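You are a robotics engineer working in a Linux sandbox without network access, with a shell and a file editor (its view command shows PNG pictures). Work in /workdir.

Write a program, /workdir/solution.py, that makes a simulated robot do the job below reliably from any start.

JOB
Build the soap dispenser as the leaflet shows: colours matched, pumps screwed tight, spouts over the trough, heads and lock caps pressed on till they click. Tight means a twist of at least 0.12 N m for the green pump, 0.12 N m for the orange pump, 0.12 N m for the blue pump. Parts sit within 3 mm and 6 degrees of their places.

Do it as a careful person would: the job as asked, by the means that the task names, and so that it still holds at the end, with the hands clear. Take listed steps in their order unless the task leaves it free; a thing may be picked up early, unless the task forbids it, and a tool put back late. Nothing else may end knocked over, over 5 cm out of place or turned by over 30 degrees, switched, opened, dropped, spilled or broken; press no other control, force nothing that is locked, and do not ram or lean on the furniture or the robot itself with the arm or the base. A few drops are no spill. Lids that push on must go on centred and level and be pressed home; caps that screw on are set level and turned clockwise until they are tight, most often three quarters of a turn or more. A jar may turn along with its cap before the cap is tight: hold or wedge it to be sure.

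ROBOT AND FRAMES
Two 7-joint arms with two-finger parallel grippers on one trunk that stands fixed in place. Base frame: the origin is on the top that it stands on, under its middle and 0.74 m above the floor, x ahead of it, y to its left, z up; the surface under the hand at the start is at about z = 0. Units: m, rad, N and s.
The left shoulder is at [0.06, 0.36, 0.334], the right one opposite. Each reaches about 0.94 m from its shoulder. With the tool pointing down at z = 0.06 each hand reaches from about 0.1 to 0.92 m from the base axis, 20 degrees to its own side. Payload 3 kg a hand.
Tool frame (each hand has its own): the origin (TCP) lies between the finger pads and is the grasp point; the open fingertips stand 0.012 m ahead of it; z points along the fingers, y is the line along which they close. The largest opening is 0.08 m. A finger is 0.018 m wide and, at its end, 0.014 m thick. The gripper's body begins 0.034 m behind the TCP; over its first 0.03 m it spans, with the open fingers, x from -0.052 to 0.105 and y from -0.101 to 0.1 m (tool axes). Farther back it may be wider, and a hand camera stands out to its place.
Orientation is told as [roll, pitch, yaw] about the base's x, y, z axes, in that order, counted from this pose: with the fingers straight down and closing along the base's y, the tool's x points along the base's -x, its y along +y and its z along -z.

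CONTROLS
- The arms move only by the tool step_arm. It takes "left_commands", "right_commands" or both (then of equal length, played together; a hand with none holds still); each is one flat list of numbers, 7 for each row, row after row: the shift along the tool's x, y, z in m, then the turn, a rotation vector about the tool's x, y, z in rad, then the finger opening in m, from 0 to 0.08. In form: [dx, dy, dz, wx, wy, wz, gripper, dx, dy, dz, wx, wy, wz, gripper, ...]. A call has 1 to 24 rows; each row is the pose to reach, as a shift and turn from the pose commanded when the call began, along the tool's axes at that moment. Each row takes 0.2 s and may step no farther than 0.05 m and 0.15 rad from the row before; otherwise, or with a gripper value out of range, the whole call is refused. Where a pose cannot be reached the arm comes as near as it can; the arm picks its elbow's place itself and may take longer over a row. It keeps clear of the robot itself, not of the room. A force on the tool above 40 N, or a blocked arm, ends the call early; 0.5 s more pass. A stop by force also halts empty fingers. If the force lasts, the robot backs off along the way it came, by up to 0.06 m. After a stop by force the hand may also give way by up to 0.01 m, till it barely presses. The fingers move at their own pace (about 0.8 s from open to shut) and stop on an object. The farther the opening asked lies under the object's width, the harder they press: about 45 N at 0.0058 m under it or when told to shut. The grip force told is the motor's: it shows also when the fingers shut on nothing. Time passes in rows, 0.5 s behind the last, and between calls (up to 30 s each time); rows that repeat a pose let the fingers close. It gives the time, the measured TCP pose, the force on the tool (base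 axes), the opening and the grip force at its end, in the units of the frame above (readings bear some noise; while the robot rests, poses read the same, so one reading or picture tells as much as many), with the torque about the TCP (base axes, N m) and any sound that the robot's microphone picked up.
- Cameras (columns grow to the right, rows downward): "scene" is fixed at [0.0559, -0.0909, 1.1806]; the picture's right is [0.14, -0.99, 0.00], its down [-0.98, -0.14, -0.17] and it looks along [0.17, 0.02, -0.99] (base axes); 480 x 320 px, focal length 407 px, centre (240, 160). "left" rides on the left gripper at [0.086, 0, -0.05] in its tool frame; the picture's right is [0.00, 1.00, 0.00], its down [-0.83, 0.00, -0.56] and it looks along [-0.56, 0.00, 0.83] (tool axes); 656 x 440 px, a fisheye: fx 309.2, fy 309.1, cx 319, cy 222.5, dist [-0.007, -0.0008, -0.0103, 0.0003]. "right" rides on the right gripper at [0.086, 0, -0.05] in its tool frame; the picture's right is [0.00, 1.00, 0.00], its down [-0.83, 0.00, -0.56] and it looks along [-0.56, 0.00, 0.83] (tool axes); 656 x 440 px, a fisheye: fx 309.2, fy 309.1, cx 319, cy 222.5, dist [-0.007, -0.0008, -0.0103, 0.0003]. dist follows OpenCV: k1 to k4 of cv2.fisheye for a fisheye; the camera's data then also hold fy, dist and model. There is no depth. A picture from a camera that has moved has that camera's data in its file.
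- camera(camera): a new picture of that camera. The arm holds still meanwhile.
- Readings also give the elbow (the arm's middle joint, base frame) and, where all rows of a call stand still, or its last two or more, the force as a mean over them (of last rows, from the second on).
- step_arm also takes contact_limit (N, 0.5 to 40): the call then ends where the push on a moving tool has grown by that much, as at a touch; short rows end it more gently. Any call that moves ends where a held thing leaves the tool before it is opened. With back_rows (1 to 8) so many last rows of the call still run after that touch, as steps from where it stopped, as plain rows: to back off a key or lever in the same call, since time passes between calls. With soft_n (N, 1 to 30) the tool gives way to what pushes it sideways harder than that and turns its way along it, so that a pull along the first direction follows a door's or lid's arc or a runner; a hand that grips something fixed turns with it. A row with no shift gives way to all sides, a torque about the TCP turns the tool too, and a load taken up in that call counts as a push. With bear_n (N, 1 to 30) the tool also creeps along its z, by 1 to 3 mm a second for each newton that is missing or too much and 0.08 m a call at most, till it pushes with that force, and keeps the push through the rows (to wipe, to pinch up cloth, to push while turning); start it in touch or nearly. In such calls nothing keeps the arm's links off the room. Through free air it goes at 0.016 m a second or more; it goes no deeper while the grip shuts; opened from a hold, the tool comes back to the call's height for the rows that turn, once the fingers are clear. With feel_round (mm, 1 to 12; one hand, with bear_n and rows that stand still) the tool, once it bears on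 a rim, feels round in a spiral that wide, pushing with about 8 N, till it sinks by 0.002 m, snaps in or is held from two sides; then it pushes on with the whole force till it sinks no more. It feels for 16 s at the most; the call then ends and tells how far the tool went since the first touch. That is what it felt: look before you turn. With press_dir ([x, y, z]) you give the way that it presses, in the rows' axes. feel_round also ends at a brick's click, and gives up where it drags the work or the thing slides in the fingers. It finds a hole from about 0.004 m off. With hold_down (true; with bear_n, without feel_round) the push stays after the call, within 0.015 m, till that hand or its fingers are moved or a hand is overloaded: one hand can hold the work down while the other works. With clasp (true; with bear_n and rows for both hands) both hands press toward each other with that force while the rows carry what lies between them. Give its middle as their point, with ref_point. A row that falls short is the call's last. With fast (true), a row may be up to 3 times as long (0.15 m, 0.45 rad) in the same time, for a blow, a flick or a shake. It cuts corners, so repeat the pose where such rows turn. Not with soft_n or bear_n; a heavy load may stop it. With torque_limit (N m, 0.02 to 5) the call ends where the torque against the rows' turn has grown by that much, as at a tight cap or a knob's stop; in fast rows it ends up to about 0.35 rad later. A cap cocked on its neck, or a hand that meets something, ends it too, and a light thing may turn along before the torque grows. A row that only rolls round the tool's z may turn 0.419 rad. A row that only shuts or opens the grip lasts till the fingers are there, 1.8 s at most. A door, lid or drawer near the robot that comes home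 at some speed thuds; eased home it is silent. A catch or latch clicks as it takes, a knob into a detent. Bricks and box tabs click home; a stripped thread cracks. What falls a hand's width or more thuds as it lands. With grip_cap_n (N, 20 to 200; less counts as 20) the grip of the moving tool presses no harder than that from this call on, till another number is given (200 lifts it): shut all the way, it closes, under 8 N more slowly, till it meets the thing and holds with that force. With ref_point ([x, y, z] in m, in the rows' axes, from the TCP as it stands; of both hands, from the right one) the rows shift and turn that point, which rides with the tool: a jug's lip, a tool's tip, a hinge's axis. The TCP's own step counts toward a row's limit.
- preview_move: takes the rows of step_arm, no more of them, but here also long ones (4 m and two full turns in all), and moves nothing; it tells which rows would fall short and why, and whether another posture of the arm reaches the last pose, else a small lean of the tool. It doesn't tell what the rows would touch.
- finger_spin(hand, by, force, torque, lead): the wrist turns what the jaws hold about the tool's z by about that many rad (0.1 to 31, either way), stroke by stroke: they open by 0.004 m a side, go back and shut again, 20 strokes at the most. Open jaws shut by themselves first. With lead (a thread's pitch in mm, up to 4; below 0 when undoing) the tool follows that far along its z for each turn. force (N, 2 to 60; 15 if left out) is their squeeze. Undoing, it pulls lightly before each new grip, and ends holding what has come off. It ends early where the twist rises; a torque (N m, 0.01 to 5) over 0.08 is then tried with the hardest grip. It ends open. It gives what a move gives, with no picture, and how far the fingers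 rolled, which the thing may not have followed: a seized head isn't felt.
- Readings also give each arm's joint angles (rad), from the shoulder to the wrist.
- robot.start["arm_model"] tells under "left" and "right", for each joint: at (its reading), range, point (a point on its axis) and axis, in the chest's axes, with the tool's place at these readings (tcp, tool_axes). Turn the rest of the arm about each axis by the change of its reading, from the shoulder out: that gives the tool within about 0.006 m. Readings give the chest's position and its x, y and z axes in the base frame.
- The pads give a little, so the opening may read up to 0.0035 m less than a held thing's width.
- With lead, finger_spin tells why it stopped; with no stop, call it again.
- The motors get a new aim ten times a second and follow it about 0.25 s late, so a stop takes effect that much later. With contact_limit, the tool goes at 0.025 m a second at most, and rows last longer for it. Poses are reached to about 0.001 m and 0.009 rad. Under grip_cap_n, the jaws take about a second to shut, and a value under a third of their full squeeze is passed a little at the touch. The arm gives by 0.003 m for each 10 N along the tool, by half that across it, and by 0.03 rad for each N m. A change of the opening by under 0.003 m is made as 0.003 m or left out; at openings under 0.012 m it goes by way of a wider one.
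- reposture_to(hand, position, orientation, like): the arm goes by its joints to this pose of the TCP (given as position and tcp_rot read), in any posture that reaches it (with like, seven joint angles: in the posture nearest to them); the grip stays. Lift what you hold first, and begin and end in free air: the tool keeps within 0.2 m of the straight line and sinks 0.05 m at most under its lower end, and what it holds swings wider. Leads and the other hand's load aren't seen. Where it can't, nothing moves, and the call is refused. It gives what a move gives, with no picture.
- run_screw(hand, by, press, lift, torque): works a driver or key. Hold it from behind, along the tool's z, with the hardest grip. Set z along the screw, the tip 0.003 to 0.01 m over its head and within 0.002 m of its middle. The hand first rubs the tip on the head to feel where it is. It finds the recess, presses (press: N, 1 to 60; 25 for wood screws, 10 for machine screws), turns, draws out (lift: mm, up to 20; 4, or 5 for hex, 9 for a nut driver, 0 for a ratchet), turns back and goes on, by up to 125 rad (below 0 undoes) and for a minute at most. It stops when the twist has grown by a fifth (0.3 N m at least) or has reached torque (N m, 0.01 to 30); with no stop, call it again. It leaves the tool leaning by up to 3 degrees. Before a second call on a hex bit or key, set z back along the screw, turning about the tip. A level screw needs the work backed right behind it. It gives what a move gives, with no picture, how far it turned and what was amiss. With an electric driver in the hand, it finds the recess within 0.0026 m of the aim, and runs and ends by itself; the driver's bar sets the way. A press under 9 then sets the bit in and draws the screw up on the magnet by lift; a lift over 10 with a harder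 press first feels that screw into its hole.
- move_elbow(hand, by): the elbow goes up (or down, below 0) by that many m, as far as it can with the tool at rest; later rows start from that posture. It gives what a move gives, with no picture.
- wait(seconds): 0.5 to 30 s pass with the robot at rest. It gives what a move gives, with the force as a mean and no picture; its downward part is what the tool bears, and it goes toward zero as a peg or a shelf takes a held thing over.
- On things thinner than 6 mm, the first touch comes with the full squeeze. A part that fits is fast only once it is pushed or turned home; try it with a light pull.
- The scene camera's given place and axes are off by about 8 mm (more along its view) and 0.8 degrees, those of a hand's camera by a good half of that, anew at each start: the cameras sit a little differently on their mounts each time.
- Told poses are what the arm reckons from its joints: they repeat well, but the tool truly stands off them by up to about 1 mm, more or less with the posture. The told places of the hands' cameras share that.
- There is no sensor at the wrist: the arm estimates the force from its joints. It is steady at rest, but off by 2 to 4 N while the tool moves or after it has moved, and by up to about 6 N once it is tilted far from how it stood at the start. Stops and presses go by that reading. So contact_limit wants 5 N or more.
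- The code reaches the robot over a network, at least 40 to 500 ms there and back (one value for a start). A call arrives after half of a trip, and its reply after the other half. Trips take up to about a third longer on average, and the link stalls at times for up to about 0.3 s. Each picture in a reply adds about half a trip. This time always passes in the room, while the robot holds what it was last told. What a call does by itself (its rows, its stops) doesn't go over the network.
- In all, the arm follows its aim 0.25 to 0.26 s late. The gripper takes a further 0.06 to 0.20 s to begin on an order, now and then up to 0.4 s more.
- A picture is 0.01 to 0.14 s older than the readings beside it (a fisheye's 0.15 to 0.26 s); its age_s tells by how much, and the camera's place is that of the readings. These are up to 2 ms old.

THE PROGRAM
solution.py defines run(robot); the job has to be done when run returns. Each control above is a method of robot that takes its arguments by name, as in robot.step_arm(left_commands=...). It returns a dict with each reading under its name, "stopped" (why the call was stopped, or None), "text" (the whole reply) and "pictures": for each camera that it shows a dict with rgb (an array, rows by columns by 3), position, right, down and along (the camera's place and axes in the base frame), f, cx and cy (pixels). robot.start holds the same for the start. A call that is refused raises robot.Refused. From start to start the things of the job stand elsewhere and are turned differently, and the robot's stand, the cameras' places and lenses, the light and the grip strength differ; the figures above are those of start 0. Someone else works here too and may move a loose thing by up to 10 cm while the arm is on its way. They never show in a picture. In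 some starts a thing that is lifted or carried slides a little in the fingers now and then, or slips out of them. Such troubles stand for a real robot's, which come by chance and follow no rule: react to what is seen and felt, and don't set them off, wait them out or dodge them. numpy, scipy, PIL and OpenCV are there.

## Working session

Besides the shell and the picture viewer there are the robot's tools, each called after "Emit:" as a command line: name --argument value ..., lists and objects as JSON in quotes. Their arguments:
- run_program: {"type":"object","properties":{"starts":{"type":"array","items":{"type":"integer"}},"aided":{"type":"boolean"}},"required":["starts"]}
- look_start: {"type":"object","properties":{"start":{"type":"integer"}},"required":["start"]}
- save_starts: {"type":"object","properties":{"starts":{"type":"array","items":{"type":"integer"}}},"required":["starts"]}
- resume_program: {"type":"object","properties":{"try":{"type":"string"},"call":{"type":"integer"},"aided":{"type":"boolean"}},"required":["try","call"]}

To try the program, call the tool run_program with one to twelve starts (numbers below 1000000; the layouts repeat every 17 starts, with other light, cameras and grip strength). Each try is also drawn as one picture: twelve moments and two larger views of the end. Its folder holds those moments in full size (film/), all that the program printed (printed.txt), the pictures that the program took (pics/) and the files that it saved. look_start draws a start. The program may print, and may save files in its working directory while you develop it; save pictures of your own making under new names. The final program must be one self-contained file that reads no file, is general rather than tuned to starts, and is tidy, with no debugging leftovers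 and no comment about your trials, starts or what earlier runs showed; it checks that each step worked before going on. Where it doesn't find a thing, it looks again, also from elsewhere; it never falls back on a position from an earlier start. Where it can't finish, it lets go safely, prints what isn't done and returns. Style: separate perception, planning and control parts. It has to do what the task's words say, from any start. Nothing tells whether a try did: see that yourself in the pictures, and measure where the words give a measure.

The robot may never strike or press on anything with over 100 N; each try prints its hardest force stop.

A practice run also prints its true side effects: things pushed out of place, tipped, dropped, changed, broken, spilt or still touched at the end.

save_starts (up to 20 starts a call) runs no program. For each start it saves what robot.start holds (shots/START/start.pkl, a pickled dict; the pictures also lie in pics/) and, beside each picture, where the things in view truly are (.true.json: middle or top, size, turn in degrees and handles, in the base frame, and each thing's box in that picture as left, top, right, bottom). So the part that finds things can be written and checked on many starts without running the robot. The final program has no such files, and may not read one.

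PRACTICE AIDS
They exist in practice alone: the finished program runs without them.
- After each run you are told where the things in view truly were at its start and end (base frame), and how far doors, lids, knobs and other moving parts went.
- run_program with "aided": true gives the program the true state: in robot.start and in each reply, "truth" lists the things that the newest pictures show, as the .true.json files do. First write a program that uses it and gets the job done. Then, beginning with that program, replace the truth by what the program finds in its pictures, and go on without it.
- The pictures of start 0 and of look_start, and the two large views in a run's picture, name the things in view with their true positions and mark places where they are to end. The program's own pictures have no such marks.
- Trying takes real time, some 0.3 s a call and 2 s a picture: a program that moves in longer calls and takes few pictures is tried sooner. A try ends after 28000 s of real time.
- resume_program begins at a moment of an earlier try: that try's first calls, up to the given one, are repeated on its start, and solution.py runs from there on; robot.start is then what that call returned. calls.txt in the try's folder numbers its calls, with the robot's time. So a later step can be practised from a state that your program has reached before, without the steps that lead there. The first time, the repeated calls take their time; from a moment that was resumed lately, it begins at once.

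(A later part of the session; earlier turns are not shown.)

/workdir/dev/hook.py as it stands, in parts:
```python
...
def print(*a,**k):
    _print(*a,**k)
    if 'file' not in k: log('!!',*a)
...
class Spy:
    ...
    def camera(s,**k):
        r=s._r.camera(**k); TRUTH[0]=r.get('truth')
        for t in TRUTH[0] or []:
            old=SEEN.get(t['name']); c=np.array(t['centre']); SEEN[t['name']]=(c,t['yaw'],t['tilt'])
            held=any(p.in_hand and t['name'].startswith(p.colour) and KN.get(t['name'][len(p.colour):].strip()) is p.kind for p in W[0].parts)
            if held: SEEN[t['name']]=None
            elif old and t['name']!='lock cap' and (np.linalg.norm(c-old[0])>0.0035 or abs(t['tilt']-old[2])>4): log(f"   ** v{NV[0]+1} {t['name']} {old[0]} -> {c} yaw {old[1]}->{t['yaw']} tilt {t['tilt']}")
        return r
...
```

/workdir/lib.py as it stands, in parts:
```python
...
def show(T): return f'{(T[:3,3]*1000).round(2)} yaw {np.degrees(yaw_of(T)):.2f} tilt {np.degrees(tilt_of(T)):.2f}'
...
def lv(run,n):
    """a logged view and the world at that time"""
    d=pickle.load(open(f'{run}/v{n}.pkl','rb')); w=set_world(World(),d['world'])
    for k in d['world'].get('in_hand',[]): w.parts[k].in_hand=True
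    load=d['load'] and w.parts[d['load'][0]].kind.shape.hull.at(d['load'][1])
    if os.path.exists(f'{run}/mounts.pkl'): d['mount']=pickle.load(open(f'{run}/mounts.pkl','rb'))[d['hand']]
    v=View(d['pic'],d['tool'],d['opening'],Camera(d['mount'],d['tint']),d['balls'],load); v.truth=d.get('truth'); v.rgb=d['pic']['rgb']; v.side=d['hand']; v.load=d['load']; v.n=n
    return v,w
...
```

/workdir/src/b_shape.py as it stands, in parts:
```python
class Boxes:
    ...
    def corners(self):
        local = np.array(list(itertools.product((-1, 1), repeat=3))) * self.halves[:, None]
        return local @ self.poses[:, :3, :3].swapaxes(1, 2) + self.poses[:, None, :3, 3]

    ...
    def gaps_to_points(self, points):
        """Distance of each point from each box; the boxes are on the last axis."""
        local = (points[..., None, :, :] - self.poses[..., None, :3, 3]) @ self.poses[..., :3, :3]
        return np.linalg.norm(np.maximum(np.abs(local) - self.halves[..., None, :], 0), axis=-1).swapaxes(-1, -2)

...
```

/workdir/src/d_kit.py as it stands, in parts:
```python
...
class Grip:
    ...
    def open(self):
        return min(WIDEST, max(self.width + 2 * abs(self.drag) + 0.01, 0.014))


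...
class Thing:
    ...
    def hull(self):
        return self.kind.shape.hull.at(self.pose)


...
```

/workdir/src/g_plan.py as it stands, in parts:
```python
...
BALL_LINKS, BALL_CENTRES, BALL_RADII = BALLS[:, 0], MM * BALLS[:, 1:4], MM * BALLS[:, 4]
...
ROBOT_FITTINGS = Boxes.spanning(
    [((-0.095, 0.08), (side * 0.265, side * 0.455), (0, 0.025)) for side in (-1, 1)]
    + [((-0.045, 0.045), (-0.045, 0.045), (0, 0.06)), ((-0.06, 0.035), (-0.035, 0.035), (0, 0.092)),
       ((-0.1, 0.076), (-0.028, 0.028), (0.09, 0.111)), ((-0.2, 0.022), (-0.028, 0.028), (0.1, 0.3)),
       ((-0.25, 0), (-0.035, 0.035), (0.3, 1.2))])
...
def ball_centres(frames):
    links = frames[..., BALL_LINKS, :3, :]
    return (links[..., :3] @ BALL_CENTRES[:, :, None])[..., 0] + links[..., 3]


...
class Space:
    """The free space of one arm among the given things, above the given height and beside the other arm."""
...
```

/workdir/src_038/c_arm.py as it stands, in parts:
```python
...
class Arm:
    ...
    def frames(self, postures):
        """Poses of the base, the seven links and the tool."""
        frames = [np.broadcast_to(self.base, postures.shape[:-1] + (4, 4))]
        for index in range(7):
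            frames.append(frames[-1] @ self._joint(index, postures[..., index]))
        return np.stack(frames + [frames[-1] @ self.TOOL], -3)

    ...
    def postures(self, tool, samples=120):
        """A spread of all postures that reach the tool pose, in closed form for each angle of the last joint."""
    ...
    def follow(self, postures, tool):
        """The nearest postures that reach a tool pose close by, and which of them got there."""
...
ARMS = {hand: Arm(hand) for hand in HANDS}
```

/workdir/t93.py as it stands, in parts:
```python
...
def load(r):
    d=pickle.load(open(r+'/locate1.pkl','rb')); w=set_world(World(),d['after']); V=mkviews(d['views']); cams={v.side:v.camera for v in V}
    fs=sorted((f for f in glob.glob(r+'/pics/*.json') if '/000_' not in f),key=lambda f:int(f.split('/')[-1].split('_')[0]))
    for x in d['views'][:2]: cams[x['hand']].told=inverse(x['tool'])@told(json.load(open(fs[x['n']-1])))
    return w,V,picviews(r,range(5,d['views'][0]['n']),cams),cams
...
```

View /workdir/runs/040_start82/film.png

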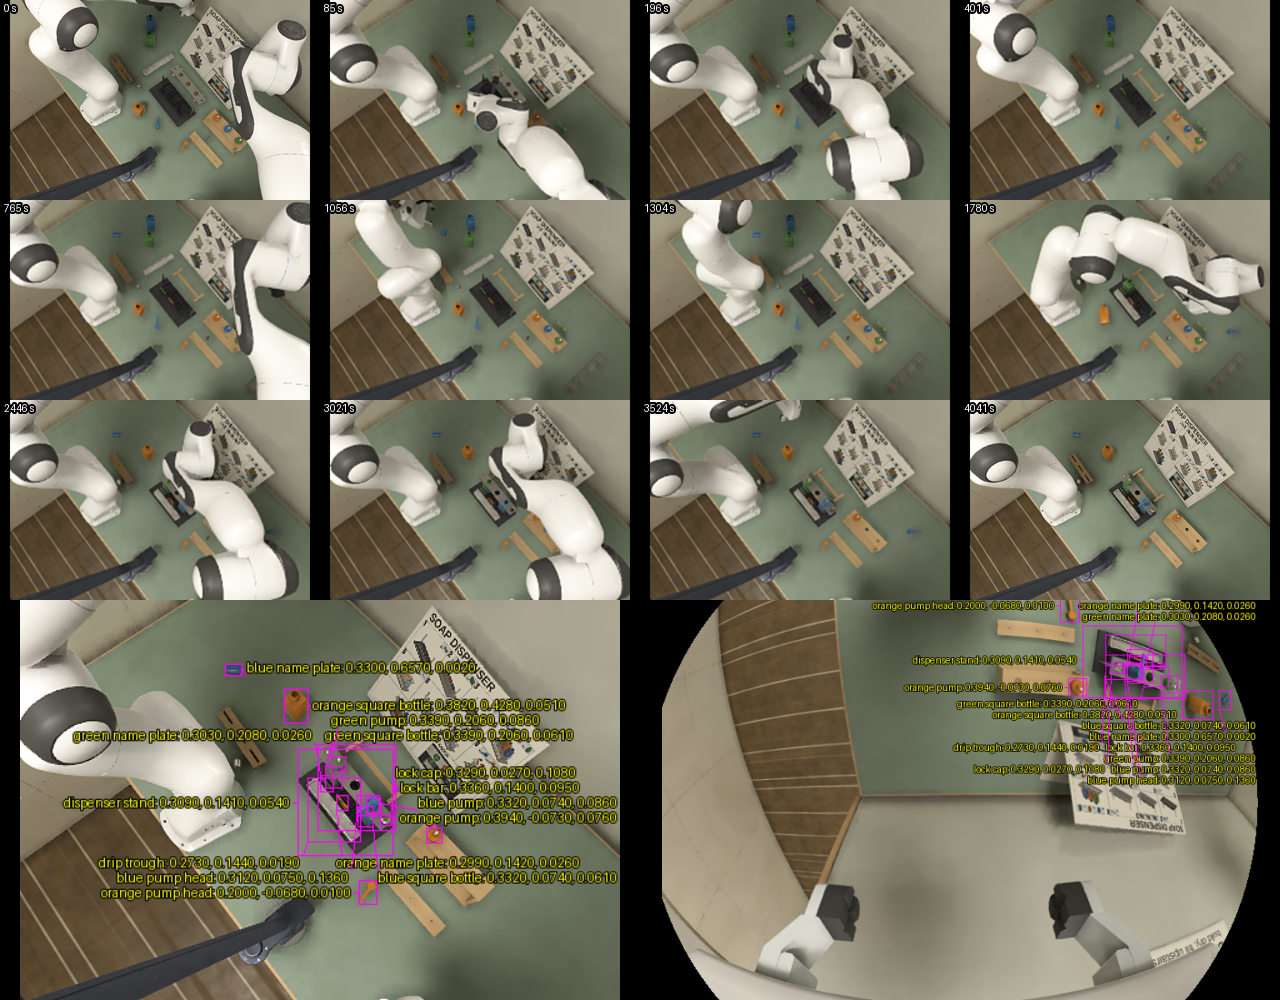

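```bash
cd /workdir && python3 - <<'E'
from lib import *
for n in (2,10,11,14):
    d=pickle.load(open(f'runs/040_start82/locate{n}.pkl','rb')); print(n,show(d['after']['things'][1][0]))
v,w=lv('runs/040_start82',263)
sp=Space(w,'left',w.things); A=ARMS['left']
Q=A.postures(v.tool,400); C=ball_centres(A.frames(Q)); q=Q[np.linalg.norm(C-v.balls[:29,:3],axis=2).max(1).argmin()]; print(q.round(2))
names=['blanket']+['fit']*len(ROBOT_FITTINGS.poses)+['wall']*2+['hand']*12+sum(([str(t)]*len(t.hull.poses) for t in w.things),[])
T=v.tool
for z in (0.15,0.13,0.11,0.10,0.085,0.07):
    T=T.copy(); T[2,3]=z; T[0,3]=0.38+(z-0.07)*0; Q,ok=A.follow(q[None],T); Q,ok=A.follow(Q,T); q=Q[0]; c=ball_centres(A.frames(q))
    g=sp.obstacles.gaps_to_points(c[10:])-BALL_RADII[10:,None]
    o=np.argsort(g.ravel())[:3]; print(z,[(10+i,c[10+i].round(3).tolist(),names[j],round(g[i,j],3)) for i,j in zip(*np.unravel_index(o,g.shape))])
print(w.leaflet.hull.corners()[0].round(3))
E
grep -n "1902\.\|1933\." runs/040_start82/calls.txt | cut -c1-200 | head
```

```text
2 [520.56 128.3    1.91] yaw -94.60 tilt 61.43
10 [520.67 128.74   1.81] yaw -94.63 tilt 61.53
11 [539.34 137.08   2.07] yaw -98.57 tilt 61.08
14 [539.58 136.91   2.61] yaw -98.62 tilt 61.11
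[ 0.05  0.58  0.07 -1.87  0.1   1.13  0.89]
0.15 [(np.int64(26), [0.615, 0.427, 0.209], 'leaflet', np.float64(0.052)), (np.int64(26), [0.615, 0.427, 0.209], 'leaflet', np.float64(0.06)), (np.int64(27), [0.569, 0.427, 0.197], 'leaflet', np.float64(0.066))]
0.13 [(np.int64(26), [0.615, 0.427, 0.189], 'leaflet', np.float64(0.049)), (np.int64(26), [0.615, 0.427, 0.189], 'leaflet', np.float64(0.056)), (np.int64(27), [0.569, 0.427, 0.177], 'leaflet', np.float64(0.061))]
0.11 [(np.int64(26), [0.615, 0.427, 0.169], 'leaflet', np.float64(0.047)), (np.int64(26), [0.615, 0.427, 0.169], 'leaflet', np.float64(0.054)), (np.int64(27), [0.569, 0.427, 0.157], 'leaflet', np.float64(0.056))]
0.1 [(np.int64(26), [0.615, 0.427, 0.159], 'leaflet', np.float64(0.046)), (np.int64(26), [0.615, 0.427, 0.159], 'leaflet', np.float64(0.052)), (np.int64(27), [0.569, 0.427, 0.147], 'leaflet', np.float64(0.053))]
0.085 [(np.int64(26), [0.615, 0.427, 0.144], 'leaflet', np.float64(0.045)), (np.int64(27), [0.569, 0.427, 0.132], 'leaflet', np.float64(0.05)), (np.int64(26), [0.615, 0.427, 0.144], 'leaflet', np.float64(0.051))]
0.07 [(np.int64(26), [0.615, 0.427, 0.129], 'leaflet', np.float64(0.045)), (np.int64(27), [0.569, 0.427, 0.117], 'leaflet', np.float64(0.048)), (np.int64(26), [0.615, 0.427, 0.129], 'leaflet', np.float64(0.05))]
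[[ 0.539  0.338  0.002]
 [ 0.538  0.338  0.002]
 [ 0.684  0.326  0.271]
 [ 0.683  0.326  0.271]
 [ 0.505 -0.081  0.001]
 [ 0.504 -0.081  0.002]
 [ 0.65  -0.093  0.27 ]
 [ 0.649 -0.093  0.271]]
1123:1123 1902.9 s step_arm
1142:1142 1933.7 s step_arm
```

```bash
cd /workdir && cp solution.py /tmp/solution_keep.py && cat > solution.py <<'E'
def run(robot):
    s=robot.start
    print({k:v for k,v in s.items() if k.startswith('left_')}, s.get('stopped'))
    for c in ('scene','right','left'): robot.camera(camera=c)
E
sed -n 1112,1124p runs/040_start82/calls.txt | tr '\n' ';'
```

```text
1112 1881.2 s step_arm;1113 1882.7 s step_arm;1114 1883.9 s step_arm;1115 1888.2 s reposture_to;1116 1890.0 s reposture_to;1117 1891.8 s reposture_to;1118 1893.7 s reposture_to;1119 1895.5 s reposture_to;1120 1897.3 s reposture_to;1121 1898.4 s wait;1122 1898.5 s camera;1123 1902.9 s step_arm;1124 1904.3 s step_arm;
```

Emit:
resume_program --try "040_start82" --call 1123

```text
start 82: the program ran to its end; ended at 1907 s after 3 calls; force stops 1, the hardest at 40 N; side effects: none; picture: runs/041_start82/film.png
truly, at the start (base frame, m): dispenser stand middle [0.309, 0.141, 0.054], turned -93.0 degrees; green square bottle middle [0.441, 0.486, 0.051], turned -52.0 degrees; green name plate middle [0.209, 0.395, 0.022], turned -96.0 degrees; orange square bottle middle [0.145, 0.208, 0.051], turned 110.0 degrees; orange name plate middle [0.216, 0.465, 0.022], turned -96.0 degrees; blue square bottle middle [0.514, 0.568, 0.051], turned -119.0 degrees; lock bar middle [0.435, 0.157, 0.015], turned -94.0 degrees; drip trough middle [0.391, 0.35, 0.009], turned -5.0 degrees; green pump middle [0.395, -0.213, 0.076], turned -90.0 degrees; green pump head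 middle [0.489, -0.184, 0.01], turned -179.0 degrees; orange pump middle [0.394, -0.073, 0.076], turned -90.0 degrees; orange pump head middle [0.2, -0.068, 0.01], turned -78.0 degrees; blue pump middle [0.394, -0.143, 0.076], turned -90.0 degrees; blue pump head middle [0.178, 0.103, 0.01], turned 138.0 degrees; lock cap middle [0.322, -0.12, 0.01], turned 110.0 degrees; lock cap middle [0.229, 0.321, 0.01], turned -114.0 degrees
truly, at the end (base frame, m): dispenser stand middle [0.309, 0.141, 0.054], turned -93.0 degrees; green square bottle middle [0.338, 0.206, 0.061], turned 177.0 degrees; green name plate middle [0.303, 0.208, 0.026], turned 88.0 degrees; orange square bottle middle [0.203, 0.244, 0.023], turned 103.0 degrees; orange name plate middle [0.299, 0.142, 0.026], turned 87.0 degrees; blue name plate middle [0.507, 0.321, 0.002], turned -95.0 degrees; lock bar middle [0.42, -0.413, 0.003], turned -180.0 degrees; drip trough middle [0.273, 0.144, 0.019], turned -93.0 degrees; green pump middle [0.395, -0.213, 0.076], turned -90.0 degrees; green pump head middle [0.489, -0.184, 0.01], turned -179.0 degrees; orange pump middle [0.394, -0.073, 0.076], turned -90.0 degrees; orange pump head middle [0.2, -0.068, 0.01], turned -78.0 degrees; blue pump middle [0.394, -0.143, 0.076], turned -90.0 degrees; blue pump head middle [0.596, -0.307, 0.01], turned 45.0 degrees; lock cap middle [0.322, -0.12, 0.01], turned 110.0 degrees; lock cap middle [0.454, 0.377, 0.009], turned -43.0 degrees
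{'left_position': [0.4287, 0.4274, 0.0891], 'left_tcp_rot': [0.0, 1.328, -0.002], 'left_contact_force': [-1.0, -1.3, 1.8], 'left_torque': [-0.08, -0.19, 0.03], 'left_gripper_width': 0.0, 'left_gripper_force': 34.4, 'left_joint angles': [-0.045, 0.764, -0.072, 1.82, -0.087, 1.881, -0.098], 'left_elbow': [0.3371, 0.3779, 0.5052]} stopped in row 14 (left hand): the arm was blocked; the commanded pose is now the measured one
```

```bash
cd /workdir && ls && wc -l src/* && cat mk.sh && cat solution.py && ls runs | tail -20 && df -h . | tail -1
```

```text
both.sh
dev
dimfit.py
e1.py
e_find.py
e_kit.py
e_plan.py
ed.py
f1.py
f2.py
found0.pkl
found1.pkl
found10.pkl
found11.pkl
found12.pkl
found13.pkl
found14.pkl
found15.pkl
found16.pkl
found2.pkl
found3.pkl
found4.pkl
found5.pkl
found6.pkl
found7.pkl
found8.pkl
found9.pkl
inhand.pkl
inhand2.pkl
k0.py
lay.py
layouts.pkl
lg.sh
lib.py
m1.py
mk.sh
mo9.pkl
mont.py
o1.txt
o2.txt
ortho.py
paths.pkl
pics
runs
shots
sl.py
solution.py
src
src_037
src_038
st.py
start0
sv.py
t1.py
t10.py
t100.py
t101.py
t102.py
t103.py
t104.py
t105.py
t106.py
t107.py
t108.py
t109.py
t11.py
t110.py
t111.py
t112.py
t113.py
t114.py
t115.py
t116.py
t117.py
t12.py
t13.py
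t14.py
t15.py
t16.py
t17.py
t18.py
t19.py
t2.py
t20.py
t21.py
t22.py
t23.py
t24.py
t25.py
t26.py
t27.py
t28.py
t29.py
t3.py
t30.py
t31.py
t32.py
t33.py
t34.py
t35.py
t36.py
t37.py
t38.py
t39.py
t4.py
t40.py
t41.py
t42.py
t43.py
t44.py
t45.py
t46.py
t47.py
t48.py
t49.py
t5.py
t50.py
t52.py
t53.py
t54.py
t55.py
t56.py
t57.py
t58.py
t59.py
t6.py
t60.py
t61.py
t62.py
t63.py
t64.py
t65.py
t66.py
t67.py
t68.py
t69.py
t7.py
t70.py
t71.py
t72.py
t73.py
t74.py
t75.py
t76.py
t77.py
t78.py
t79.py
t8.py
t80.py
t81.py
t82.py
t83.py
t84.py
t85.py
t86.py
t87.py
t88.py
t89.py
t9.py
t90.py
t91.py
t92.py
t93.py
t94.py
t95.py
t96.py
t97.py
t98.py
t99.py
tr.py
tri.py
   103 src/a_geom.py
   199 src/b_shape.py
   105 src/c_arm.py
   322 src/d_kit.py
   347 src/e_view.py
   480 src/f_find.py
   601 src/g_plan.py
   198 src/h_control.py
    94 src/i_scout.py
   350 src/j_job.py
  2799 total
#!/bin/sh
# usage: mk.sh [dev files...]
cd /workdir; { for f in src/*.py; do cat $f; printf '\n\n'; done; for f in "$@"; do cat $f; done; } > solution.py
def run(robot):
    s=robot.start
    print({k:v for k,v in s.items() if k.startswith('left_')}, s.get('stopped'))
    for c in ('scene','right','left'): robot.camera(camera=c)
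038_start66
038_start67
038_start68
038_start69
038_start70
038_start71
038_start72
038_start73
038_start74
039_start75
039_start76
039_start77
039_start78
039_start79
039_start80
040_start81
040_start82
040_start83
040_start84
041_start82
/dev/vda        252G   26G   56G  32% /
```

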